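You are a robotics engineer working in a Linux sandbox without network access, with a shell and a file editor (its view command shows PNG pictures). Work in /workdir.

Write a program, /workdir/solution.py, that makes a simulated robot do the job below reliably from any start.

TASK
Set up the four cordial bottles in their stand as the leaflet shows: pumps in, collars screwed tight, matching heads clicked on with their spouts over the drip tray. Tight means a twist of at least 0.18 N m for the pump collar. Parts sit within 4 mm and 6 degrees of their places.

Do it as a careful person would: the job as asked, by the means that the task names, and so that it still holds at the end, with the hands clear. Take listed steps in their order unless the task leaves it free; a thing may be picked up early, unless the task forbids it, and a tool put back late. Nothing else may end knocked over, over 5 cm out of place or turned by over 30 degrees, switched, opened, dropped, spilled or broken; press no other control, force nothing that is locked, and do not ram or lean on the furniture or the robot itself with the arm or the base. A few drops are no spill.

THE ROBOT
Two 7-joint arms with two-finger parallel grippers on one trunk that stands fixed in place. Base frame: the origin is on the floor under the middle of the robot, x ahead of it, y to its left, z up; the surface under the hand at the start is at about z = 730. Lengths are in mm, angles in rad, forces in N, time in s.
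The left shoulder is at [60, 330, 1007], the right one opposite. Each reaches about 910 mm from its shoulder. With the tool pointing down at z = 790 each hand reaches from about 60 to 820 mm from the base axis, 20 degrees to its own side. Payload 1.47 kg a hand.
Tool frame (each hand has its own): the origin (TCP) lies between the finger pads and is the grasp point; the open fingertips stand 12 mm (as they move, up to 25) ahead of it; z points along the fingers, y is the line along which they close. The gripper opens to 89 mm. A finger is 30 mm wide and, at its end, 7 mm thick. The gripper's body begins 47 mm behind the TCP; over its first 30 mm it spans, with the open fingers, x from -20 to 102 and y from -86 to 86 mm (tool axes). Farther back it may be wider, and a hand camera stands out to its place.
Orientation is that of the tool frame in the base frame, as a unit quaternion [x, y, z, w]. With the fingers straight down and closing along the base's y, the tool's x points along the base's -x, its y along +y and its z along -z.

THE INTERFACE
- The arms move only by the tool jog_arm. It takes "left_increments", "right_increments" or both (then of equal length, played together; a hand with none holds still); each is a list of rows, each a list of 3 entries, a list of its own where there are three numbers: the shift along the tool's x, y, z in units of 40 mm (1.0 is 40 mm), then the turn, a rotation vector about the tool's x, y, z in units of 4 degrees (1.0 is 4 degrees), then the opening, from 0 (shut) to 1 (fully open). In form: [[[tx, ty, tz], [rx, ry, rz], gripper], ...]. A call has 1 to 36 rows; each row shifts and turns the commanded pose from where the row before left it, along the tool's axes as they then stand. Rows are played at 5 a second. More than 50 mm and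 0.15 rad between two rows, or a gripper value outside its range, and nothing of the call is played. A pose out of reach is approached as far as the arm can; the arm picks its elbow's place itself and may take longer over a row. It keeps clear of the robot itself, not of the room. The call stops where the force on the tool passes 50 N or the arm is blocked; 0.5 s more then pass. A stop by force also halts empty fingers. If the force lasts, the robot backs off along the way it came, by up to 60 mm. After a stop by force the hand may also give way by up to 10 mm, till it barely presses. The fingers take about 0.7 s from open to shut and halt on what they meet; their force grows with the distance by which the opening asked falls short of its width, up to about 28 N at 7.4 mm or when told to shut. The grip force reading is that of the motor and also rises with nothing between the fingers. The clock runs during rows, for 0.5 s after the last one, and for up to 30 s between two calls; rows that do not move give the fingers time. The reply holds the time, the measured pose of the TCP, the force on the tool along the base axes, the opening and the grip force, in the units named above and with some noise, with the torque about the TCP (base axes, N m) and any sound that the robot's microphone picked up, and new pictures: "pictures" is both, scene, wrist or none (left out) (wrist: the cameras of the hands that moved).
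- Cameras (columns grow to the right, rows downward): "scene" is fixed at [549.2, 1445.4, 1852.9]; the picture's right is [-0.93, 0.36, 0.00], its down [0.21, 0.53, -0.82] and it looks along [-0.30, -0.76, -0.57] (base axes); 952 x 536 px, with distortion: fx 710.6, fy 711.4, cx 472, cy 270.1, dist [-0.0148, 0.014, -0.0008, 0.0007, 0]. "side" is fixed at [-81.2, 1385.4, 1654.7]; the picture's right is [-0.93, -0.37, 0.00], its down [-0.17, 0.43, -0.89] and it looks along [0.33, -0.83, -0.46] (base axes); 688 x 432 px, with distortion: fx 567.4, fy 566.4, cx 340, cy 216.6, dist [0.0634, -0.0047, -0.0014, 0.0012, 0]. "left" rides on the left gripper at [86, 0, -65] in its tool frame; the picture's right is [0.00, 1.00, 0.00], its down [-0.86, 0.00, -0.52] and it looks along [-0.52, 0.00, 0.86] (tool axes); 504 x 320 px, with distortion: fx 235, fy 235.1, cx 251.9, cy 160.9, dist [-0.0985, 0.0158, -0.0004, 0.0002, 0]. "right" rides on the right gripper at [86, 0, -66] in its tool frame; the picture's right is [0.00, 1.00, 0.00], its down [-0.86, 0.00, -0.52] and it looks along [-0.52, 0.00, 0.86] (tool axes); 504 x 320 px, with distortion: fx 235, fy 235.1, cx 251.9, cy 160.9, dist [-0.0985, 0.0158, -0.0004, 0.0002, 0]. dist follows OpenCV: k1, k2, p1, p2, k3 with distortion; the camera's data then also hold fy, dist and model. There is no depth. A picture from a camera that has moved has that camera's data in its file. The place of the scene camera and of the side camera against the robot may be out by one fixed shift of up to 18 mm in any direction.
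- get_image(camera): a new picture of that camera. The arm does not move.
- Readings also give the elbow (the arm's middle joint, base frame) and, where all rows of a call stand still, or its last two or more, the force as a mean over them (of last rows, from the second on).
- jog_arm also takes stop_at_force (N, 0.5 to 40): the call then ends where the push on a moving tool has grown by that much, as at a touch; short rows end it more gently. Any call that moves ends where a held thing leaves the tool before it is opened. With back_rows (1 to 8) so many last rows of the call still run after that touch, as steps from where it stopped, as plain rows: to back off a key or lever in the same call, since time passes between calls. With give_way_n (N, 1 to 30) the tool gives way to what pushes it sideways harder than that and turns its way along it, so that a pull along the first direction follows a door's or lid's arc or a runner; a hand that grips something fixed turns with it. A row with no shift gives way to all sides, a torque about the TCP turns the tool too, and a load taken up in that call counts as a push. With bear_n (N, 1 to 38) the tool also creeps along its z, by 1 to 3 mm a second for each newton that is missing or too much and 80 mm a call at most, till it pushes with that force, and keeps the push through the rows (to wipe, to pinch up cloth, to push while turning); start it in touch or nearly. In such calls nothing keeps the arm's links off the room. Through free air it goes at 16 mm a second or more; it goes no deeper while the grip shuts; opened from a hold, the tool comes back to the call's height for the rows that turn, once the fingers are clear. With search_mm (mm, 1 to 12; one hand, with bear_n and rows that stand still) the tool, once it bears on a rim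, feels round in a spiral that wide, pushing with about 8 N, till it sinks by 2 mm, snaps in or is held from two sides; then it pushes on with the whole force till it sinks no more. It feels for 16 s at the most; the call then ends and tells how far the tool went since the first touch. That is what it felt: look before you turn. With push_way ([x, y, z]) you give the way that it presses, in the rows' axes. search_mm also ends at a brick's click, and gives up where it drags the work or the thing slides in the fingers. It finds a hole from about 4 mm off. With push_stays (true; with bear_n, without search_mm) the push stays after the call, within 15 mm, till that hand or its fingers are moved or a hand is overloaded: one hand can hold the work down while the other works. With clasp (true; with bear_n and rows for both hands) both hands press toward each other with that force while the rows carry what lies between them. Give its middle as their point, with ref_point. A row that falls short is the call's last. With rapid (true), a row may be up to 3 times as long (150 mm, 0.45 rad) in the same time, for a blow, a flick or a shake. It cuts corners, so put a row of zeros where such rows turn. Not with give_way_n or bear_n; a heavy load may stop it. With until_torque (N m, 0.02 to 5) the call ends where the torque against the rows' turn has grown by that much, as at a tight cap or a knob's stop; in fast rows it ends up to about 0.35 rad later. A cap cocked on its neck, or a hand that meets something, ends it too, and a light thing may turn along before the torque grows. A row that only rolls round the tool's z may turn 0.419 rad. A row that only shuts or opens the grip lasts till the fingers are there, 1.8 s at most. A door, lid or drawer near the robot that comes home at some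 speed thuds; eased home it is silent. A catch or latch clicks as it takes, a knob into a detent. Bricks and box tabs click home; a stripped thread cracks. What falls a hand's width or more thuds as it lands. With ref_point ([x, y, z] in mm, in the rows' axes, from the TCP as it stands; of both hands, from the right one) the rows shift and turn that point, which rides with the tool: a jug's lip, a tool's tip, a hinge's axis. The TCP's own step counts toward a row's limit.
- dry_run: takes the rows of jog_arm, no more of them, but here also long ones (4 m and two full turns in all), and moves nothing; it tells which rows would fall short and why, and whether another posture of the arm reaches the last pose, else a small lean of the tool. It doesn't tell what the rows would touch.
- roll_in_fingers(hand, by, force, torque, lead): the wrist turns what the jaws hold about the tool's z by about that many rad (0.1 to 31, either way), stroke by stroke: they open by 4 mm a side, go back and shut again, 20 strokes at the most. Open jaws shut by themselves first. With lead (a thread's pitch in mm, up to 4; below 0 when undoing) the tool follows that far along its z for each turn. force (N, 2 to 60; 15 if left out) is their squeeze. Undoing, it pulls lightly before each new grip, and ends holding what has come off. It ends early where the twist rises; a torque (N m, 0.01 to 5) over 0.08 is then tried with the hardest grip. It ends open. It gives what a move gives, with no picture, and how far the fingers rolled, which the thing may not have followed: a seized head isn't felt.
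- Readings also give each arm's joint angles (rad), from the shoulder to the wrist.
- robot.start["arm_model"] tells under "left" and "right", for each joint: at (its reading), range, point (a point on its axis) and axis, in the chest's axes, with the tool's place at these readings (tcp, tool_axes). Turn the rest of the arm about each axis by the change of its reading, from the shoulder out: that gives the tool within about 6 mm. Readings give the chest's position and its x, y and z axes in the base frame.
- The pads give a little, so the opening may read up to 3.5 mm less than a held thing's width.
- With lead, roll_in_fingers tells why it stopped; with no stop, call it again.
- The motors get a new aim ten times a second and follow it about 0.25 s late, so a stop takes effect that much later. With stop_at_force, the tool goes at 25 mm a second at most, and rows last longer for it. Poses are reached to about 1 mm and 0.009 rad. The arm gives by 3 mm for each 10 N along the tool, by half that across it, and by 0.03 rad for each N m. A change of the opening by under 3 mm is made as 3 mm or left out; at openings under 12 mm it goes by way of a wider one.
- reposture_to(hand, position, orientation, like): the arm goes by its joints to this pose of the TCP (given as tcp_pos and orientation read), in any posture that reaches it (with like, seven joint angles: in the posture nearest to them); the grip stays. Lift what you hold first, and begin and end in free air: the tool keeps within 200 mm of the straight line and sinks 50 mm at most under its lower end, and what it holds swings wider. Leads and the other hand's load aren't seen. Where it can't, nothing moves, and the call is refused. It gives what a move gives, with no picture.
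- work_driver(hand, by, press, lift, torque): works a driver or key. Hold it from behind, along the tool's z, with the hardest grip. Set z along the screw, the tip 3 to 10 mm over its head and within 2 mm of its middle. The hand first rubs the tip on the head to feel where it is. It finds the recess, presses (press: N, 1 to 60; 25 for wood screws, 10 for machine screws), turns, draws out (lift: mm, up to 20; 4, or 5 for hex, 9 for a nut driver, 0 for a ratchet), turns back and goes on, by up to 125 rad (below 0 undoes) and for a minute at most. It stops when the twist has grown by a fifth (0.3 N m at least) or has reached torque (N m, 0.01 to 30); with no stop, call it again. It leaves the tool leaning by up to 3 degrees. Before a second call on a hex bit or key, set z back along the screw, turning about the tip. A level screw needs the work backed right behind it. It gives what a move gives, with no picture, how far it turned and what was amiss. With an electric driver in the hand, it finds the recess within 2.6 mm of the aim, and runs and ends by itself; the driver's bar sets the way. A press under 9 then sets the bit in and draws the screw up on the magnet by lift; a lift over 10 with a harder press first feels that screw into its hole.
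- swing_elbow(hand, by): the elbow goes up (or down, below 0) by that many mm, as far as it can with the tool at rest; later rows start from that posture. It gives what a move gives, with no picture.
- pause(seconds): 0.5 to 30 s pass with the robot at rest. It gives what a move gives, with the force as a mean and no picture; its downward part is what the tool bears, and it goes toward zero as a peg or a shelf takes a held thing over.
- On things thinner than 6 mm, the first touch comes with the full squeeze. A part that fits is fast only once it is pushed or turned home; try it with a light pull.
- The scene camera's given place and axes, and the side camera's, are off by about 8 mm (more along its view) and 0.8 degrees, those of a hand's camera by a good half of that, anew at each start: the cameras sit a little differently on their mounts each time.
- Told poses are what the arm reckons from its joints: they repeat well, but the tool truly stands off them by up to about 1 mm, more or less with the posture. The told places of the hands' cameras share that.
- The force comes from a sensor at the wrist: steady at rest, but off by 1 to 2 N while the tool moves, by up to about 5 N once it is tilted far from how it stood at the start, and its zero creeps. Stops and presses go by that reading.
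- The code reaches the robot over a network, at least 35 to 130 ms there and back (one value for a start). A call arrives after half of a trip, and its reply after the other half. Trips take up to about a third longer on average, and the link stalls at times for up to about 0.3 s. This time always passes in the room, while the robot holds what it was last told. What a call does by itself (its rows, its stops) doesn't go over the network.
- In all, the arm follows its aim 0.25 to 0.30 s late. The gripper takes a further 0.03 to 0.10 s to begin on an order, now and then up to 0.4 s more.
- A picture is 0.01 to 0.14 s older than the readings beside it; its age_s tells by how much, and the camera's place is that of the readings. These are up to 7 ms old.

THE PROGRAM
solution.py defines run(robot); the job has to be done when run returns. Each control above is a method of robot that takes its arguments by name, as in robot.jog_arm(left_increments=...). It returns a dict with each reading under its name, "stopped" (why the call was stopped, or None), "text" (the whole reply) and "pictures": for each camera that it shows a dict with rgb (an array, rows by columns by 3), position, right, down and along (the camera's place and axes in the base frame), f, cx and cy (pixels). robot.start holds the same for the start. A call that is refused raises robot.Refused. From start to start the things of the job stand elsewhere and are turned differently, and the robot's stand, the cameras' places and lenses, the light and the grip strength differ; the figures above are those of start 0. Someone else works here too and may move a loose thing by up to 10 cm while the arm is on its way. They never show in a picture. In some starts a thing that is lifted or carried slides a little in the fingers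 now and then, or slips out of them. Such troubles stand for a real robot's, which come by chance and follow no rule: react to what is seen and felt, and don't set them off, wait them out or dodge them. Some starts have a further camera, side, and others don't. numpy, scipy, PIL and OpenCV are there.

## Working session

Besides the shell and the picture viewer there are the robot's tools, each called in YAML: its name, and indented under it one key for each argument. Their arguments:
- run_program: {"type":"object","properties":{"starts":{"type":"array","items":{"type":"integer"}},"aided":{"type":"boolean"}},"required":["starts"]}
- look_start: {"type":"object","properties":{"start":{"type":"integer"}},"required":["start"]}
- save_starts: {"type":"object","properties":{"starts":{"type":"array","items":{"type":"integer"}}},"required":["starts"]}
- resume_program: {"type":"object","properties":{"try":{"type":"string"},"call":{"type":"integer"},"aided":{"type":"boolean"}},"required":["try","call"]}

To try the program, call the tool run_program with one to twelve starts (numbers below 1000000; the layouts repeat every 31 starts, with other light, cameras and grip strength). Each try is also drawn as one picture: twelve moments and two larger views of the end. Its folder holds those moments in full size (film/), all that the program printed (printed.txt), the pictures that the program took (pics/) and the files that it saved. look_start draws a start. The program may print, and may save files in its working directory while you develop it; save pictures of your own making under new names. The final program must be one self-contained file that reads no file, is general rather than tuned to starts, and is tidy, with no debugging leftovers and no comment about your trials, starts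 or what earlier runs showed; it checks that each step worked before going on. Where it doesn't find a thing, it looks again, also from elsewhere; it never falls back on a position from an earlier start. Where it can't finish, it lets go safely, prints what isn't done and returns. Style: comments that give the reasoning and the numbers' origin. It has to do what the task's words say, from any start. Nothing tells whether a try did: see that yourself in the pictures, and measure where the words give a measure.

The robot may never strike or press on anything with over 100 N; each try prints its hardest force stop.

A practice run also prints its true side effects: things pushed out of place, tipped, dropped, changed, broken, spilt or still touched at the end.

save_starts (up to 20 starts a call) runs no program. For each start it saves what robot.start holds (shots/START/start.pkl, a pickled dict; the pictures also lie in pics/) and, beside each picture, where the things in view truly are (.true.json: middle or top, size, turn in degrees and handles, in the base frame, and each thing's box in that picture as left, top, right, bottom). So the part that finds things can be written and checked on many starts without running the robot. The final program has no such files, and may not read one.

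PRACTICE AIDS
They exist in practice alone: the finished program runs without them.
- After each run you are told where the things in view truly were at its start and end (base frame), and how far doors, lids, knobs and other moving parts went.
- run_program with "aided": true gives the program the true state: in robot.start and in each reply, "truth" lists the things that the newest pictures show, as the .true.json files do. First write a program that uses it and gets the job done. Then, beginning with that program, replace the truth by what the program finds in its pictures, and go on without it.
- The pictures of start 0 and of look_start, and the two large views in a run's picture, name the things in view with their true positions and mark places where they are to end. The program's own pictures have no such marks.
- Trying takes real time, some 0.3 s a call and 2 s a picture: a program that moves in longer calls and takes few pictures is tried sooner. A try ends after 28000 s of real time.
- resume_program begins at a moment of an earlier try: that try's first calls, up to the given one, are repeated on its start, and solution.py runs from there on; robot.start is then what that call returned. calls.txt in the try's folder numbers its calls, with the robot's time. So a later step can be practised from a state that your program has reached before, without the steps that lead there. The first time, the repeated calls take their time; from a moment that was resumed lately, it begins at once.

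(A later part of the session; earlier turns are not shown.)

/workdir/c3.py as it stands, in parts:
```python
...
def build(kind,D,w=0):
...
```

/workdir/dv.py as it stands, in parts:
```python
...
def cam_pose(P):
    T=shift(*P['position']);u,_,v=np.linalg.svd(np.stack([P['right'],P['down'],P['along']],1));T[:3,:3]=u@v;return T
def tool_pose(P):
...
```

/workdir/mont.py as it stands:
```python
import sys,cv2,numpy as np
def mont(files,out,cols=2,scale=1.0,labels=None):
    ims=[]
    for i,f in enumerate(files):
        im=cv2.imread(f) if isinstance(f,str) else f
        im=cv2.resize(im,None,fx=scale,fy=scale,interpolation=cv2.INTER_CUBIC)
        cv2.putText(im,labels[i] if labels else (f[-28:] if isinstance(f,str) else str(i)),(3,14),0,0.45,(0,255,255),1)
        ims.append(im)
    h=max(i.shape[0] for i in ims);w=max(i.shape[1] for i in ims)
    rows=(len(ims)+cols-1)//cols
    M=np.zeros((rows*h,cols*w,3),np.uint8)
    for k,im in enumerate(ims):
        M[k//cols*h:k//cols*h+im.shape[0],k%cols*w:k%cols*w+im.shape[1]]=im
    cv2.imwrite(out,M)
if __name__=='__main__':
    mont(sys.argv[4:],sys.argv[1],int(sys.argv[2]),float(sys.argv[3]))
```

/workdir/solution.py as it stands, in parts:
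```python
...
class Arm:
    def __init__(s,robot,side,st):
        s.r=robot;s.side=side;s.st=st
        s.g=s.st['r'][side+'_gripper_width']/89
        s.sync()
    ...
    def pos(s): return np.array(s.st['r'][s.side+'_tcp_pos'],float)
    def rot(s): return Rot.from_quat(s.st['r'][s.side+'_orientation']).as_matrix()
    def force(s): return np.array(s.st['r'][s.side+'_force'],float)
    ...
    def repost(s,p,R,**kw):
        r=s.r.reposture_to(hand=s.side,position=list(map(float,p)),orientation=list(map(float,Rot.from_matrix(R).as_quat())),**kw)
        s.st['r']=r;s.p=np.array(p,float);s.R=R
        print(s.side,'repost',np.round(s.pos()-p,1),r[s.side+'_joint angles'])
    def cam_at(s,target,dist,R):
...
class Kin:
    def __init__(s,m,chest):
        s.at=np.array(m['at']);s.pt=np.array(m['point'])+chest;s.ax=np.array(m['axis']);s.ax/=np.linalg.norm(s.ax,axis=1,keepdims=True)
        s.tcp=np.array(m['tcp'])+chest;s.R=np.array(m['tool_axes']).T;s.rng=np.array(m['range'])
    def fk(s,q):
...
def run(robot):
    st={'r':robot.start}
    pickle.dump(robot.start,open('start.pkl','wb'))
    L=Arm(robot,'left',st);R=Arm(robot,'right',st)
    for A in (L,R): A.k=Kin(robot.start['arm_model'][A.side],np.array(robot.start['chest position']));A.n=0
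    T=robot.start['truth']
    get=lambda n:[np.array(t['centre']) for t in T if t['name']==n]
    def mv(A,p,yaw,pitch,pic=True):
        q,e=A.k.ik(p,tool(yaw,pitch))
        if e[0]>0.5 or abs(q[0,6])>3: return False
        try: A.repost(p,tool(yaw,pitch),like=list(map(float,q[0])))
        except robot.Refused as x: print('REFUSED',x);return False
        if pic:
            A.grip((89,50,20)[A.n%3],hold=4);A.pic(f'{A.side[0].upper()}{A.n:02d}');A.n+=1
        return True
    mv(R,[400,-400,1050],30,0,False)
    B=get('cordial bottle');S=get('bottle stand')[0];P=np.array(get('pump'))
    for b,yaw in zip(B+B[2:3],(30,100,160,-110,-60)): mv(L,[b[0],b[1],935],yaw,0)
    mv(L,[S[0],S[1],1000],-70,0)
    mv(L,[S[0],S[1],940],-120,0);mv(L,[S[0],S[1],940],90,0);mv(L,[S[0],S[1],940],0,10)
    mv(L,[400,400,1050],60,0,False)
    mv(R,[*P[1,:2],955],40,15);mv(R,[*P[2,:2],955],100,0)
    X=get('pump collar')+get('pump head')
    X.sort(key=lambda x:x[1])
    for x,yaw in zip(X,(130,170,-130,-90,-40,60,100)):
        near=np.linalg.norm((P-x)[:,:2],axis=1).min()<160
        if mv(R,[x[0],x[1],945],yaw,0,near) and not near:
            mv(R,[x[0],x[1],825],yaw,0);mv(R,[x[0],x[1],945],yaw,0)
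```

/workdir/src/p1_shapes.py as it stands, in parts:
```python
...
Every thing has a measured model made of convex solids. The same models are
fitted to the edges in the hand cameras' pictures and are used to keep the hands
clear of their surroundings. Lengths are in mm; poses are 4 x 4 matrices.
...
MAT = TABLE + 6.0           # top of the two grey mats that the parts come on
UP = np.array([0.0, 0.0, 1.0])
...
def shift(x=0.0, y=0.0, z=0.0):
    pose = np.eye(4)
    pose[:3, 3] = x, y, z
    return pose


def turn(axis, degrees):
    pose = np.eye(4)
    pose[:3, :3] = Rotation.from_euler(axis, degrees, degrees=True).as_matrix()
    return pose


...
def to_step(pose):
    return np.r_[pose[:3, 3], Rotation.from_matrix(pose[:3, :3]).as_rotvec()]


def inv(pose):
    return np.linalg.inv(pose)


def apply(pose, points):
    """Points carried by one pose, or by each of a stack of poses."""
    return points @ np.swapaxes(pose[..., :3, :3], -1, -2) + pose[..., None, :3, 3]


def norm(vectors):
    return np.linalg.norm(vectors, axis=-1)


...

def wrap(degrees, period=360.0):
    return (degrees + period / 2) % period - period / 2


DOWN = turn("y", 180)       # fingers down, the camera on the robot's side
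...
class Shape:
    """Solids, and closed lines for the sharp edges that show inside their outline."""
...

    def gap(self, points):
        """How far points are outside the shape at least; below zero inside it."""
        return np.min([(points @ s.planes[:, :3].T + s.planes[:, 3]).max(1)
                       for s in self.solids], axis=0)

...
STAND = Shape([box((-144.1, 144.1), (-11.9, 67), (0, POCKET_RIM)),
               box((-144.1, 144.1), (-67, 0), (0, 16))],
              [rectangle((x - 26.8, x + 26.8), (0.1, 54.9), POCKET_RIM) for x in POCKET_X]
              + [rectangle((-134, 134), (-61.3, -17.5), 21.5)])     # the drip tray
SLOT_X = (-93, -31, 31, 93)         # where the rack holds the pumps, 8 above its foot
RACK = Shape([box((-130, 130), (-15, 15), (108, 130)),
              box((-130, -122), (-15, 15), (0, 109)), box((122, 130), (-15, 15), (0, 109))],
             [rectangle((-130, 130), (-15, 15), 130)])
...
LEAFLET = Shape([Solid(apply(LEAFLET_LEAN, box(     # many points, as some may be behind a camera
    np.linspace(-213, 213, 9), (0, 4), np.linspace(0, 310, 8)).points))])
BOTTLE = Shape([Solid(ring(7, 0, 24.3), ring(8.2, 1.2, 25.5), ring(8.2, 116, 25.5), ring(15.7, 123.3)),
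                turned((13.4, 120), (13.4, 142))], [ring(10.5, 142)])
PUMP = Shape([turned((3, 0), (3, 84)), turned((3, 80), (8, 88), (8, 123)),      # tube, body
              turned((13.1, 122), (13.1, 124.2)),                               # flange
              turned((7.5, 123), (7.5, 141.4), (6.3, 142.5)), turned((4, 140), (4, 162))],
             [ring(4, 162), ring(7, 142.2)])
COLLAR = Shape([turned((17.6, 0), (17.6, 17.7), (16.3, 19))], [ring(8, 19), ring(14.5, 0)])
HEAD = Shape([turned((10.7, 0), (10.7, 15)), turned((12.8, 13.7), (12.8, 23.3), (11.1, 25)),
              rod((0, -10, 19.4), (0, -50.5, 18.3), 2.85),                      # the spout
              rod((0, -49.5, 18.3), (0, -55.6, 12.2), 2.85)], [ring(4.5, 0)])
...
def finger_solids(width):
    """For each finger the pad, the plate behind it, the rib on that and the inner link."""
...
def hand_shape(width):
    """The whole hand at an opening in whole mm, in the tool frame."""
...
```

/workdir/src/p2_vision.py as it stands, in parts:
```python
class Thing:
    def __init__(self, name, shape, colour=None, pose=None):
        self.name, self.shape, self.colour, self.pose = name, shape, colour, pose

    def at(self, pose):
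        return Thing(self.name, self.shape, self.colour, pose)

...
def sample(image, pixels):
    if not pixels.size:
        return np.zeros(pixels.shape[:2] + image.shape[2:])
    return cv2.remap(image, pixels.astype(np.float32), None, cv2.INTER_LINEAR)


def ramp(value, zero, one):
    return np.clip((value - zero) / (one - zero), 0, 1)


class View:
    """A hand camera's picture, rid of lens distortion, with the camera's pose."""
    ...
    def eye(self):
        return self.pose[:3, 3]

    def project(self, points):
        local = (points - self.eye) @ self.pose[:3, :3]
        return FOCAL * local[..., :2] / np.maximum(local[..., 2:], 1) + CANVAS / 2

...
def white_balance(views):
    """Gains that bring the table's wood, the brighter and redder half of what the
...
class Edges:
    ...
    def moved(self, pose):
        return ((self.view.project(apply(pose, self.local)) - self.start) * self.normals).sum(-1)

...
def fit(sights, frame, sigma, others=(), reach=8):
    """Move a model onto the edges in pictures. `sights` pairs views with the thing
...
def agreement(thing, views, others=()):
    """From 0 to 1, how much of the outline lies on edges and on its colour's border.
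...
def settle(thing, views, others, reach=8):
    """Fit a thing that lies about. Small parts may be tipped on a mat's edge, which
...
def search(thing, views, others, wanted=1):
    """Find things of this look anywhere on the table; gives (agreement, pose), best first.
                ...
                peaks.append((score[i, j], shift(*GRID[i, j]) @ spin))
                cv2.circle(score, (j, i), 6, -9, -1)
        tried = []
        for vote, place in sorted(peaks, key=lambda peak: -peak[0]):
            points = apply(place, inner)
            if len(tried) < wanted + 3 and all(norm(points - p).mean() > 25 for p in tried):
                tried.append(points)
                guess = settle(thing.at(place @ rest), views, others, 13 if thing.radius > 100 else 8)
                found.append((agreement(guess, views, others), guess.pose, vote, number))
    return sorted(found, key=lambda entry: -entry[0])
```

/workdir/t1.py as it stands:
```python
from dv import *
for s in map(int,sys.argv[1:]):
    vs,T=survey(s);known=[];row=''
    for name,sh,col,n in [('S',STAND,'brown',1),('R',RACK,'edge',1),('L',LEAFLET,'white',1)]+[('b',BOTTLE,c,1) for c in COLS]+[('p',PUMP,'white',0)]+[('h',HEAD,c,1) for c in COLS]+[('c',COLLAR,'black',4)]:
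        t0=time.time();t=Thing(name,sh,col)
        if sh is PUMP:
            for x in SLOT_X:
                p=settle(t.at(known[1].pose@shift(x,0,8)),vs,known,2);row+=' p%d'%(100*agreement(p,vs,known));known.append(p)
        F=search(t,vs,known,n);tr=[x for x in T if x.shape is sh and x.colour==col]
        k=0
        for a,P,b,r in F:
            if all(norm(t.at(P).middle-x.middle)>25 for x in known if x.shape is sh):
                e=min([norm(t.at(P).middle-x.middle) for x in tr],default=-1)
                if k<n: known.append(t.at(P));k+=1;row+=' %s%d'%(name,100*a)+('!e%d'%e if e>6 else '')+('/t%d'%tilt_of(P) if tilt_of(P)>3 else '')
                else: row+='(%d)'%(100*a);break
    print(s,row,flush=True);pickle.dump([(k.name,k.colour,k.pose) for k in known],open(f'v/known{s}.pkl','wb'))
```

```bash
cd /workdir
python - <<'E'
s=open('src/p2_vision.py').read()
s=s.replace("guess.pose, vote, number))","guess.pose))")
s=s.replace('''self.colour, self.pose = name, shape, colour, pose
''','''self.colour, self.pose = name, shape, colour, pose
        self.base = None        # the thing that it sits in or on, if any
''')
s+='''

def calibrate(views, widths, mount):
    """The camera's true pose on the hand, from how it sees the fingers. It is off the
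    told one by some 4 mm and 0.3 degrees along and about each axis."""
    fingers = [Thing("fingers", Shape(finger_solids(w)), "black", np.eye(4)) for w in widths]
    return inv(fit(list(zip(views, fingers)), mount, [4] * 3 + [0.005] * 3, reach=30)) @ mount
'''
open('src/p2_vision.py','w').write(s)
s=open('src/p1_shapes.py').read()
s=s.replace('''    def gap(self''','''    @functools.cached_property
    def skin(self):
        """Points about 9 mm apart on the surface, the corners among them."""
        points = [self.points]
        for solid in self.solids:
            for corners in solid.points[ConvexHull(solid.points).simplices]:
                n = int(norm(corners - np.roll(corners, 1, 0)).max() / 5) + 1
                shares = [(i, j, n - i - j) for i in range(n + 1) for j in range(n + 1 - i)]
                points.append(np.array(shares) @ corners / n)
        points = np.vstack(points)
        return np.vstack([points[np.unique(np.round(points / 9), axis=0, return_index=True)[1]],
                          self.points[np.unique(np.round(self.points / 4), axis=0, return_index=True)[1]]])

    def gap(self''')
s=s.replace('''        return np.min([(points @ s.planes[:, :3].T + s.planes[:, 3]).max(1)
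                       for s in self.solids], axis=0)''','''        return np.min([(s.planes[:, :3] @ points.T + s.planes[:, 3:]).max(0) for s in self.solids], 0)''')
s=s.replace('''def wrap(''','''def raised(pose, height, way=UP):
    return shift(*(height * way)) @ pose


def wrap(''')
open('src/p1_shapes.py','w').write(s)
E
cat > src/p3_arm.py <<'E'


# ---------------------------------------------------------------- the arms

OPEN = 89.0


class Mishap(Exception):
    """A step did not go as expected. After a new look round it can be tried again."""


class Arm:
    def __init__(self, robot, readings, side):
        self.robot, self.readings, self.side = robot, readings, side
        model = robot.start["arm_model"][side]
        chest = shift(*readings["chest position"])
        chest[:3, :3] = np.transpose(readings["chest axes"])
        self.zero, self.limits = np.array(model["at"]), np.array(model["range"])
        self.pivots = apply(chest, np.array(model["point"]))
        self.axes = model["axis"] / norm(model["axis"])[:, None] @ chest[:3, :3].T
        self.tool = chest @ shift(*model["tcp"])
        self.tool[:3, :3] @= Rotation.from_matrix(np.transpose(model["tool_axes"])).as_matrix()
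        self.aim, self.opening = self.pose, OPEN        # what the arm was last told
        self.load = self.hold = None                    # the held thing, its pose in the hand
        self.mount = self.gain = None                   # the camera's pose and white balance

    @property
    def pose(self):
        pose = shift(*self.read("tcp_pos"))
        pose[:3, :3] = Rotation.from_quat(self.read("orientation")).as_matrix()
        return pose

    def read(self, name):
        return np.array(self.readings[f"{self.side}_{name}"])

    def call(self, control, **arguments):
        try:
            reply = getattr(self.robot, control)(**arguments)
        except self.robot.Refused as refusal:
            raise Mishap(f"the {self.side} arm refused a move: {refusal}") from refusal
        self.readings.update(reply)
        if reply["stopped"] or "out of reach" in reply["text"]:
            self.aim = self.pose
        if self.load:
            self.load.pose = self.pose @ self.hold
        return reply

    def jog(self, *poses, **options):
        """Straight lines through the poses."""
        rows = []
        for pose in poses:
            move = to_step(inv(self.aim) @ pose)
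            count = int(max(norm(move[:3]) / 20, norm(move[3:]) / 0.1)) + 1
            for done in range(count):
                along = Rotation.from_rotvec(-move[3:] * done / count).apply(move[:3])
                rows.append([(along / count / 40).tolist(), (np.degrees(move[3:]) / count / 4).tolist(),
                             float(self.opening / OPEN)])
            self.aim = pose
        return self.call("jog_arm", **{f"{self.side}_increments": rows}, **options)

    def grip(self, opening):
        self.opening = opening
        self.jog(self.aim, self.aim)

    def swing(self, pose, joints):
        self.aim = pose
        reply = self.call("reposture_to", hand=self.side, position=pose[:3, 3].tolist(),
                          orientation=Rotation.from_matrix(pose[:3, :3]).as_quat().tolist(),
                          like=joints.tolist())
        if reply["stopped"]:
            raise Mishap(f"the {self.side} arm was stopped on its way: {reply['stopped']}")

    def snapshot(self):
        """A picture, and the hand as it stood then."""
        return self.jog(self.aim, pictures="wrist")["pictures"][self.side], self.hand()

    def hand(self):
        return Thing("hand", hand_shape(round(float(self.read("gripper_width")))), pose=self.pose)

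    def forward(self, joints):
        """For rows of joint angles the tool's pose, and each joint's point and axis."""
        pose, pivots, axes = np.tile(np.eye(4), (len(joints), 1, 1)), [], []
        for angle, pivot, axis in zip((joints - self.zero).T[..., None, None], self.pivots, self.axes):
            pivots.append(apply(pose, pivot[None])[:, 0])
            axes.append(pose[:, :3, :3] @ axis)
            twist = np.zeros((4, 4))
            twist[:3] = np.c_[np.cross(np.eye(3), axis), np.cross(pivot, axis)]
            pose = pose @ (np.eye(4) + np.sin(angle) * twist + (1 - np.cos(angle)) * (twist @ twist))
        return pose @ self.tool, np.stack(pivots, 1), np.stack(axes, 1)

    def solve(self, poses):
        """Joint angles for the poses, and which are in reach. The third joint stays at
        zero: that keeps the elbow high above the table and away from the trunk."""
        poses = np.array(poses)
        joints = np.tile([0, 0.1, 0, 1.5, 0, 1.2, 0.0], (len(poses), 1))
        wanted = poses[:, :3, 3] - 200 * poses[:, :3, 2] - self.pivots[0]
        now = self.forward(joints[:1])[0][0, :3, 3] - self.pivots[0]
        joints[:, 0] = (np.arctan2(wanted[:, 1], wanted[:, 0]) - np.arctan2(now[1], now[0])) * self.axes[0, 2]
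        free = [0, 1, 3, 4, 5]
        for _ in range(16):
            tool, pivots, axes = self.forward(joints)
            slope = np.dstack([np.cross(axes, tool[:, None, :3, 3] - pivots) / 300,
                               np.cross(axes, tool[:, None, :3, 2])])[:, free]
            miss = np.hstack([(poses - tool)[:, :3, 3] / 300, (poses - tool)[:, :3, 2]])
            step = np.linalg.solve(slope @ np.swapaxes(slope, 1, 2) + 1e-3 * np.eye(5), slope @ miss[..., None])
            joints[:, free] += np.clip(step[..., 0], -0.3, 0.3)
        joints[:, 6] = np.arctan2((np.cross(tool[:, :3, 0], poses[:, :3, 0]) * axes[:, 6]).sum(1),
                                  (tool[:, :3, 0] * poses[:, :3, 0]).sum(1))
        stretch = norm(pivots[:, 5] - pivots[:, 0])
        slack = norm(pivots[:, 3] - pivots[:, 0]) + norm(pivots[:, 5] - pivots[:, 3]) - stretch
        within = (joints > self.limits[:, 0] + 0.12) & (joints < self.limits[:, 1] - 0.12)
        # Neither stretched out straight, nor folded against the robot itself.
        return joints, (norm(miss) < 1e-3) & within.all(1) & (slack > 6) & (stretch > 230) \
            & (pivots[:, 5, 0] > 190)


# ---------------------------------------------------------------- the scene

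COLOURS = ("teal", "green", "red", "yellow")    # the leaflet's order: mint, lime, cherry, lemon
SEEN = 0.28         # things agree with their pictures by 0.35 to 0.7, look-alikes by under 0.25


def tool_at(x, y, z, yaw, lean=0.0):
    """A tool pose; with a lean above zero the fingers point away from the camera's side."""
    return shift(x, y, z) @ turn("z", yaw) @ turn("y", -lean) @ DOWN


# Poses above everything on the table that show all of it in reach, from three sides.
LOOKOUTS = {"left": [(400, 120, 1080, 0, -10), (500, 230, 1070, 270), (480, 200, 1080, 90),
                     (400, 420, 1090, 345, -10)],
            "right": [(480, -130, 1060, 270), (480, -180, 1060, 90), (480, -450, 1050, 90),
                      (540, -330, 1050, 30, -10), (400, -420, 1070, 15, -12)]}


class Scene:
    """What is known of the table, and moving and looking about in it."""

    def __init__(self, robot):
        readings = dict(robot.start)
        self.arms = [Arm(robot, readings, side) for side in ("left", "right")]
        self.stand, self.rack = Thing("stand", STAND, "brown"), Thing("pump rack", RACK, "edge")
        self.bottles = {c: Thing(f"{c} bottle", BOTTLE, c) for c in COLOURS}
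        self.pumps = [Thing("pump", PUMP, "white") for _ in COLOURS]
        self.collars = [Thing("collar", COLLAR, "black") for _ in COLOURS]
        self.heads = {c: Thing(f"{c} head", HEAD, c) for c in COLOURS}
        self.things = [self.stand, self.rack, Thing("leaflet", LEAFLET, "white"),
                       *self.bottles.values(), *self.pumps, *self.heads.values(), *self.collars]

    def other_arm(self, arm):
        return self.arms[arm is self.arms[0]]

    def known(self, *but):
        return [thing for thing in self.things if thing.pose is not None and thing not in but]

    def move(self, thing, pose):
        """Note a thing's new pose; what sits on it goes along."""
        for rider in self.known():
            if rider.base is thing:
                self.move(rider, pose @ inv(thing.pose) @ rider.pose)
        thing.pose = pose

    # ---- keeping clear

    def obstacles(self, arm):
        return self.known(arm.load) + [self.other_arm(arm).hand()]

    @staticmethod
    def gaps(points, obstacles, far=40.0):
        """For each row of points, its least distance to the obstacles, up to `far`."""
        flat = points.reshape(-1, 3)
        least, low, high = np.full(len(flat), far), flat.min(0) - far, flat.max(0) + far
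        for thing in obstacles:
            corners = apply(thing.pose, thing.shape.points)
            if (corners.min(0) < high).all() and (corners.max(0) > low).all():
                local = apply(inv(thing.pose), flat)
                near = ((local > thing.shape.low - far) & (local < thing.shape.high + far)).all(1)
                least[near] = np.minimum(least[near], thing.shape.gap(local[near]))
        return least.reshape(points.shape[:-1]).min(-1)

    def clearance(self, arm, joints, width, obstacles):
        """The room round the hand and the forearm (55 thick from its middle) in these
        postures. The mats' height is known well, so the fingertips may come closer to it."""
        tool, pivots, _ = arm.forward(joints)
        hand = apply(tool, hand_shape(round(width)).skin)
        forearm = np.hstack([np.linspace(pivots[:, 3], pivots[:, 5], 8, axis=1), pivots[:, 5:],
                             apply(tool, np.array([(0, 0, -200), (0, 0, -245)]))])
        return np.min([self.gaps(hand, obstacles), 4 * (hand[..., 2].min(1) - MAT),
                       self.gaps(forearm, obstacles, 95.0) - 55, forearm[..., 2].min(1) - MAT - 55], 0)

    def route(self, arm, target):
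        """Postures to swing through. Swings keep 15 mm clear, except near the two ends,
        and going sideways low down costs extra, since things there may have been moved."""
        ends = [arm.pose, target]
        poses = [target]
        for end in ends:
            inward = (arm.pivots[0] - end[:3, 3]) * (1, 1, 0)
            poses += [raised(raised(end, back, inward / norm(inward)), rise) for back in (0, 60, 130)
                      for rise in np.unique(np.clip(1100 - end[2, 3], 0, (60, 130, 220)))]
        joints, reached = arm.solve(poses)
        if not reached[0]:
            raise Mishap(f"a pose is out of the {arm.side} arm's reach")
        nodes = np.vstack([arm.read("joint angles"), joints[reached]])
        width, obstacles = float(arm.read("gripper_width")), self.obstacles(arm)
        load = apply(arm.hold, arm.load.shape.skin) if arm.load else np.zeros((1, 3))
        marks = np.vstack([hand_shape(round(width)).points[::40], load[::20]])

        def room(path):
            carried = apply(arm.forward(path)[0], load)
            return np.min([self.clearance(arm, path, width, obstacles), self.gaps(carried, obstacles),
                           carried[..., 2].min(1) - MAT], 0)

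        def trail(a, b, count):
            return apply(arm.forward(np.linspace(nodes[a], nodes[b], count))[0], marks)

        def cost(a, b):
            points = trail(a, b, 9)
            sideways = norm(np.diff(points[..., :2], axis=0)).mean(1)
            low = ramp(points[..., 2].min(1), 930, 860)
            return 40 + 30 * abs(nodes[a] - nodes[b]).max() + norm(np.diff(points, axis=0)).mean(1).sum() \
                + 1.5 * sideways @ (low[1:] + low[:-1])

        def free(a, b):
            length = norm(np.diff(trail(a, b, 9), axis=0)).max(1).sum()
            gone = np.linspace(0, length, int(length / 12) + 3)
            needed = np.minimum(15, np.minimum(spare[a] + 0.1 * gone, spare[b] + 0.1 * gone[::-1]))
            return (room(np.linspace(nodes[a], nodes[b], len(gone))) > needed).all()

        spare = np.r_[np.minimum(room(nodes[:2]) - 3, 6), np.full(len(nodes), 15)]
        queue, closed = [(0.0, [0])], set()
        while queue:
            spent, path = heapq.heappop(queue)
            if path[-1] in closed or len(path) > 1 and not free(*path[-2:]):
                continue
            if path[-1] == 1:
                return nodes[path[1:]]
            closed.add(path[-1])
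            for node in set(range(len(nodes))) - closed:
                heapq.heappush(queue, (spent + cost(path[-1], node), path + [node]))
        raise Mishap(f"the {arm.side} arm has no free way")

    def travel(self, arm, target):
        path = self.route(arm, target)
        for pose, joints in zip([*arm.forward(path)[0][:-1], target], path):
            arm.swing(pose, joints)

    def park(self, arm):
        """Wait at the last lookout, on the arm's own side."""
        home = tool_at(*LOOKOUTS[arm.side][-1])
        if norm(arm.pose[:3, 3] - home[:3, 3]) > 10:
            self.travel(arm, home)

    # ---- looking

    def view(self, arm, shot=None):
        picture, hand = shot or arm.snapshot()
        return View(picture, hand.pose @ arm.mount, [hand], arm.gain)

    def tour(self, arm):
        """Views from the arm's lookouts. The first tour also calibrates the camera,
        for which the fingers are shown at several openings."""
        shots, widths = [], []
        for lookout, opening in zip(LOOKOUTS[arm.side], itertools.cycle((20, 50, OPEN, OPEN, OPEN))):
            self.travel(arm, tool_at(*lookout))
            if not arm.load:
                arm.grip(opening)
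            shots.append(arm.snapshot())
            widths.append(float(arm.read("gripper_width")))
        if arm.mount is None:
            picture, hand = shots[0]
            camera = shift(*picture["position"])
            camera[:3, :3] = Rotation.from_matrix(
                np.transpose([picture[axis] for axis in ("right", "down", "along")])).as_matrix()
            arm.mount = inv(hand.pose) @ camera
            arm.gain = white_balance([self.view(arm, shot) for shot in shots])
            arm.mount = calibrate([View(shot[0], arm.mount, [], arm.gain) for shot in shots], widths, arm.mount)
        return [self.view(arm, shot) for shot in shots]

    def survey(self):
        """Look over the whole table, check each thing's place and search for the missing."""
        self.park(self.arms[1])
        views = [view for arm in self.arms for view in self.tour(arm)]
        self.take_stock(views)
        return views

    def take_stock(self, views):
        held = [arm.load for arm in self.arms]
        for thing in self.known(*held):
            if thing.base in (None, self.rack):
                guess = settle(thing, views, self.known(thing))
                if agreement(guess, views, self.known(thing)) > SEEN:
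                    self.move(thing, guess.pose)
                elif thing is not self.stand:
                    thing.pose = thing.base = None
        for thing in self.things:
            if thing.pose is None or thing in (self.stand, self.rack):
                self.find(thing, views)

    def find(self, thing, views):
        others = self.known(thing)
        twins = [other for other in others if other.shape is thing.shape]

        def best(found):
            return max([(0, None)] + [
                (score, pose) for score, pose in found
                if all(norm(thing.at(pose).middle - twin.middle) > 22 for twin in twins)], key=lambda f: f[0])

        score = 0
        if thing.shape is PUMP and self.rack.pose is not None:
            slots = [settle(thing.at(self.rack.pose @ shift(x, 0, 8)), views, others, 2) for x in SLOT_X]
            score, pose = best((agreement(slot, views, others), slot.pose) for slot in slots)
            thing.base = self.rack if score > SEEN else None
        if score <= SEEN:
            score, pose = best(search(thing, views, others, 4 if thing.shape is COLLAR else 1))
            score -= 0.12 * (thing.shape is PUMP)       # a mat's edge can pass for a lying pump
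        if score > SEEN and thing is self.stand and thing.pose is not None:
            self.move(thing, pose)
        elif score > SEEN:
            thing.pose = pose
E
cat > g1.py <<'E'
from dv import *
g=np.stack(np.meshgrid(np.arange(150,1150,4.),np.arange(-1000,1000,4.),730,indexing='ij'),-1)[:,:,0];ims=[]
for s in (4,6,16,17,18,21,24,26,28,30,3,10):
    vs,T=survey(s);A=[]
    for v in vs:
        px=v.project(g);im=sample(v.rgb,px)*v.gain;im[sample(v.clear,px)==0]=np.nan;A.append(im)
    im=np.uint8(255*np.nan_to_num(np.nanmedian(A,0)).clip(0,1))[::-1,::-1,::-1].copy()
    for y in (-600,-700): cv2.line(im,((1000-y)//4,0),((1000-y)//4,250),(255,0,255),1)
    cv2.line(im,(0,225),(500,225),(255,0,255),1)
    for n,c,P in pickle.load(open(f'v/known{s}.pkl','rb')) if os.path.exists(f'v/known{s}.pkl') else []:
        if n=='L': q=apply(P,LEAFLET.points);cv2.polylines(im,[cv2.convexHull(np.int32(np.c_[1000-q[:,1],1150-q[:,0]]/4))],True,(0,255,0),1)
    ims.append(im)
mont(ims,'v/m1.png',3)
E
python g1.py 2>/dev/null
```

```text
(no output)
```

View /workdir/v/m1.png

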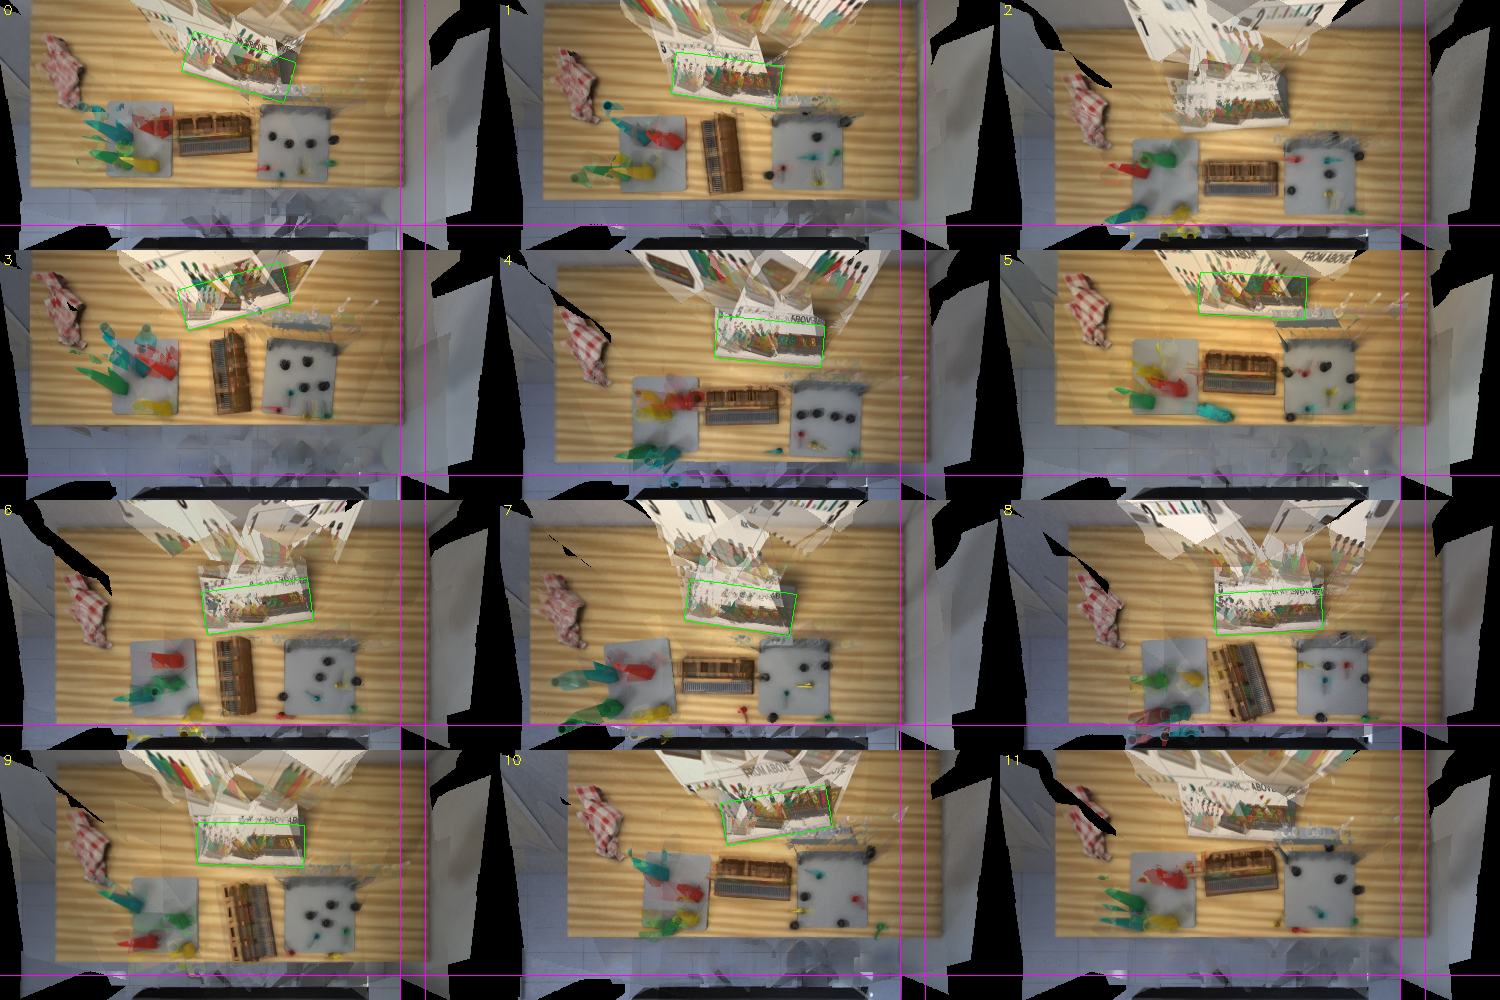

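```bash
cd /workdir && ls && cat src/p1_shapes.py
```

```text
base.py
c1.py
c2.py
c3.py
cal.py
cal19.pkl
col.pkl
dims.pkl
dv.py
g1.py
lay.py
m1.py
m2.py
mont.py
mounts.pkl
mounts_cl.pkl
mounts_true.pkl
o1
o2
pics
pm.py
prof
runs
shots
solution.py
src
start0
summ.py
t1.py
v
"""Set up four cordial bottles in their stand: bottles, pumps, collars, heads.

Every thing has a measured model made of convex solids. The same models are
fitted to the edges in the hand cameras' pictures and are used to keep the hands
clear of their surroundings. Lengths are in mm; poses are 4 x 4 matrices.
"""
import functools
import heapq
import itertools

import cv2
import numpy as np
from scipy.spatial import ConvexHull
from scipy.spatial.transform import Rotation

TABLE = 730.0               # given
MAT = TABLE + 6.0           # top of the two grey mats that the parts come on
UP = np.array([0.0, 0.0, 1.0])


# ---------------------------------------------------------------- poses

def shift(x=0.0, y=0.0, z=0.0):
    pose = np.eye(4)
    pose[:3, 3] = x, y, z
    return pose


def turn(axis, degrees):
    pose = np.eye(4)
    pose[:3, :3] = Rotation.from_euler(axis, degrees, degrees=True).as_matrix()
    return pose


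def from_step(step):
    """The pose for six numbers: a shift and a rotation vector."""
    pose = shift(*step[:3])
    pose[:3, :3] = cv2.Rodrigues(np.asarray(step[3:], float))[0]
    return pose


def to_step(pose):
    return np.r_[pose[:3, 3], Rotation.from_matrix(pose[:3, :3]).as_rotvec()]


def inv(pose):
    return np.linalg.inv(pose)


def apply(pose, points):
    """Points carried by one pose, or by each of a stack of poses."""
    return points @ np.swapaxes(pose[..., :3, :3], -1, -2) + pose[..., None, :3, 3]


def norm(vectors):
    return np.linalg.norm(vectors, axis=-1)


def yaw_of(pose):
    return np.degrees(np.arctan2(pose[1, 0], pose[0, 0]))


def tilt_of(pose):
    return np.degrees(np.arccos(np.clip(pose[2, 2], -1, 1)))


def raised(pose, height, way=UP):
    return shift(*(height * way)) @ pose


def wrap(degrees, period=360.0):
    return (degrees + period / 2) % period - period / 2


DOWN = turn("y", 180)       # fingers down, the camera on the robot's side


# ---------------------------------------------------------------- shapes

class Solid:
    """A convex piece: its corner points and the planes that bound it."""

    def __init__(self, *points):
        self.points = np.vstack(points).astype(float)
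        self.planes = np.unique(ConvexHull(self.points).equations.round(3), axis=0)


def ring(radius, z, half=0.0):
    """A circle, or a square of that half width whose corners have the radius."""
    angle = (np.arange(32) + 0.5) * np.pi / 16
    way = np.c_[np.cos(angle), np.sin(angle)]
    return np.c_[radius * way + max(half - radius, 0) * np.sign(way), np.full(32, z)]


def turned(*profile):
    return Solid(*(ring(radius, z) for radius, z in profile))


def box(xs, ys, zs):
    return Solid(list(itertools.product(xs, ys, zs)))


def rectangle(xs, ys, z):
    return np.array([(xs[i], ys[j], z) for i, j in ((0, 0), (1, 0), (1, 1), (0, 1))], float)


def disc(centre, axis, radius):
    across = np.linalg.svd([axis])[2][1:]
    return centre + ring(radius, 0)[::2, :2] @ across


def rod(start, end, radius):
    axis = np.subtract(end, start)
    return Solid(disc(start, axis, radius), disc(end, axis, radius))


class Shape:
    """Solids, and closed lines for the sharp edges that show inside their outline."""

    def __init__(self, solids, lines=()):
        self.solids, self.lines = solids, lines
        self.points = np.vstack([solid.points for solid in solids])
        self.low, self.high = self.points.min(0), self.points.max(0)

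    def skin(self):
        """Points about 9 mm apart on the surface, the corners among them."""
        points = [self.points]
        for solid in self.solids:
            for corners in solid.points[ConvexHull(solid.points).simplices]:
                n = int(norm(corners - np.roll(corners, 1, 0)).max() / 5) + 1
                shares = [(i, j, n - i - j) for i in range(n + 1) for j in range(n + 1 - i)]
                points.append(np.array(shares) @ corners / n)
        points = np.vstack(points)
        return np.vstack([points[np.unique(np.round(points / 9), axis=0, return_index=True)[1]],
                          self.points[np.unique(np.round(self.points / 4), axis=0, return_index=True)[1]]])

    def gap(self, points):
        """How far points are outside the shape at least; below zero inside it."""
        return np.min([(s.planes[:, :3] @ points.T + s.planes[:, 3:]).max(0) for s in self.solids], 0)

    def nearness(self, eye, points, grow):
        """For rays from the eye, the distance to the point over the distance at which
        they meet the grown shape: above 1 it hides the point, at 0 it is missed."""
        rays, nearest = np.float32(points - eye).T, np.zeros(len(points))
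        for solid in self.solids:
            outside = solid.planes[:, :3] @ eye + solid.planes[:, 3] - grow + 1e-5
            cuts = np.float32(solid.planes[:, :3] / -outside[:, None]) @ rays
            enter = cuts[outside > 0].min(0, initial=np.inf)
            leave = cuts[outside < 0].max(0, initial=0)
            nearest = np.maximum(nearest, np.where(enter > leave, enter, 0))
        return nearest


# The sizes below were measured in close, calibrated pictures of each thing.
# Each has its origin under the middle of its foot and z along its axis.
POCKET_X = (-105, -35, 35, 105)     # left to right, seen from the drip tray (-y)
POCKET_Y, POCKET_FLOOR, POCKET_RIM = 27.5, 16, 56
STAND = Shape([box((-144.1, 144.1), (-11.9, 67), (0, POCKET_RIM)),
               box((-144.1, 144.1), (-67, 0), (0, 16))],
              [rectangle((x - 26.8, x + 26.8), (0.1, 54.9), POCKET_RIM) for x in POCKET_X]
              + [rectangle((-134, 134), (-61.3, -17.5), 21.5)])     # the drip tray
SLOT_X = (-93, -31, 31, 93)         # where the rack holds the pumps, 8 above its foot
RACK = Shape([box((-130, 130), (-15, 15), (108, 130)),
              box((-130, -122), (-15, 15), (0, 109)), box((122, 130), (-15, 15), (0, 109))],
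             [rectangle((-130, 130), (-15, 15), 130)])
LEAFLET_LEAN = shift(z=4) @ turn("x", -32)
LEAFLET = Shape([Solid(apply(LEAFLET_LEAN, box(     # many points, as some may be behind a camera
    np.linspace(-213, 213, 9), (0, 4), np.linspace(0, 310, 8)).points))])
BOTTLE = Shape([Solid(ring(7, 0, 24.3), ring(8.2, 1.2, 25.5), ring(8.2, 116, 25.5), ring(15.7, 123.3)),
                turned((13.4, 120), (13.4, 142))], [ring(10.5, 142)])
PUMP = Shape([turned((3, 0), (3, 84)), turned((3, 80), (8, 88), (8, 123)),      # tube, body
              turned((13.1, 122), (13.1, 124.2)),                               # flange
              turned((7.5, 123), (7.5, 141.4), (6.3, 142.5)), turned((4, 140), (4, 162))],
             [ring(4, 162), ring(7, 142.2)])
COLLAR = Shape([turned((17.6, 0), (17.6, 17.7), (16.3, 19))], [ring(8, 19), ring(14.5, 0)])
HEAD = Shape([turned((10.7, 0), (10.7, 15)), turned((12.8, 13.7), (12.8, 23.3), (11.1, 25)),
              rod((0, -10, 19.4), (0, -50.5, 18.3), 2.85),                      # the spout
              rod((0, -49.5, 18.3), (0, -55.6, 12.2), 2.85)], [ring(4.5, 0)])


def resting(shape, turned_by, span):
    """A way to rest, midway between table and mat height, and the span of yaws that differ."""
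    return shift(z=TABLE + 3 - apply(turned_by, shape.points)[:, 2].min()) @ turned_by, span


RESTS = {
    STAND: [(shift(z=TABLE), 360)], LEAFLET: [(shift(z=TABLE), 360)], RACK: [(shift(z=MAT), 180)],
    BOTTLE: [resting(BOTTLE, shift(), 90), resting(BOTTLE, turn("x", 90), 360)],
    PUMP: [(shift(z=MAT + 8), 1), resting(PUMP, turn("x", 85.3), 360)],     # in the rack, or lying
    COLLAR: [resting(COLLAR, turn("y", a), span) for a, span in ((0, 1), (180, 1), (90, 360))],
    HEAD: [resting(HEAD, turn("yx", a), 360) for a in ((0, 0), (180, 0), (82, 10), (-82, 10))]}


def tip_of(width):
    """The fingertips' z: they swing on 55 mm links and stand at 12 when open."""
    return np.sqrt(55.0 ** 2 - (width / 2 - 9) ** 2) - 30.04


def finger_solids(width):
    """For each finger the pad, the plate behind it, the rib on that and the inner link."""
    y, tip, solids = width / 2, tip_of(width), []
    pad = ring(3, 0)[:, :2]
    pad += np.sign(pad) * (11.6, 15.8) + (0, tip - 20.2)
    for side in (-1, 1):
        solids += [Solid(*(np.insert(pad, 1, side * (y + depth), 1) for depth in (0.1, 3))),
                   box((-15.8, 15.8), (side * (y + 1.9), side * (y + 7.05)), (tip - 39.3, tip - 2.5)),
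                   box((-8, 8), (side * (y + 3), side * (y + 13.8)), (tip - 45, tip - 11.8)),
                   link(side, 13.1, (y + 11, tip - 46), (20, -76))]
    return solids


def link(side, half, *pivots):
    return Solid(*(disc((x, side * y, z), (1, 0, 0), 6.1) for x in (-half, half) for y, z in pivots))


@functools.lru_cache(None)
def hand_shape(width):
    """The whole hand at an opening in whole mm, in the tool frame."""
    swing = np.arcsin((width / 2 - 9) / 55) + 0.48
    solids = finger_solids(width) + [
        link(side, 7, (width / 2 + 11, tip_of(width) - 46), (35, -91),
             (35 + 49 * np.sin(swing), -91 + 49 * np.cos(swing))) for side in (-1, 1)]
    body = Solid(*(rectangle((-x, x), (-y, y), z) for x, y, z in (
        (25, 35, -47), (14, 51, -47), (37, 22, -125), (22, 50, -125))), ring(41, -160))
    plug = box((-54, -30), (-16, 16), (-120, -82))
    camera = box((-12, 12), (-12, 12), (-12, 12)).points
    return Shape(solids + [body, plug, rod((30, 0, -122), (85, 0, -86), 6),
                           Solid(apply(shift(90, 0, -83) @ turn("y", -31), camera))])
```

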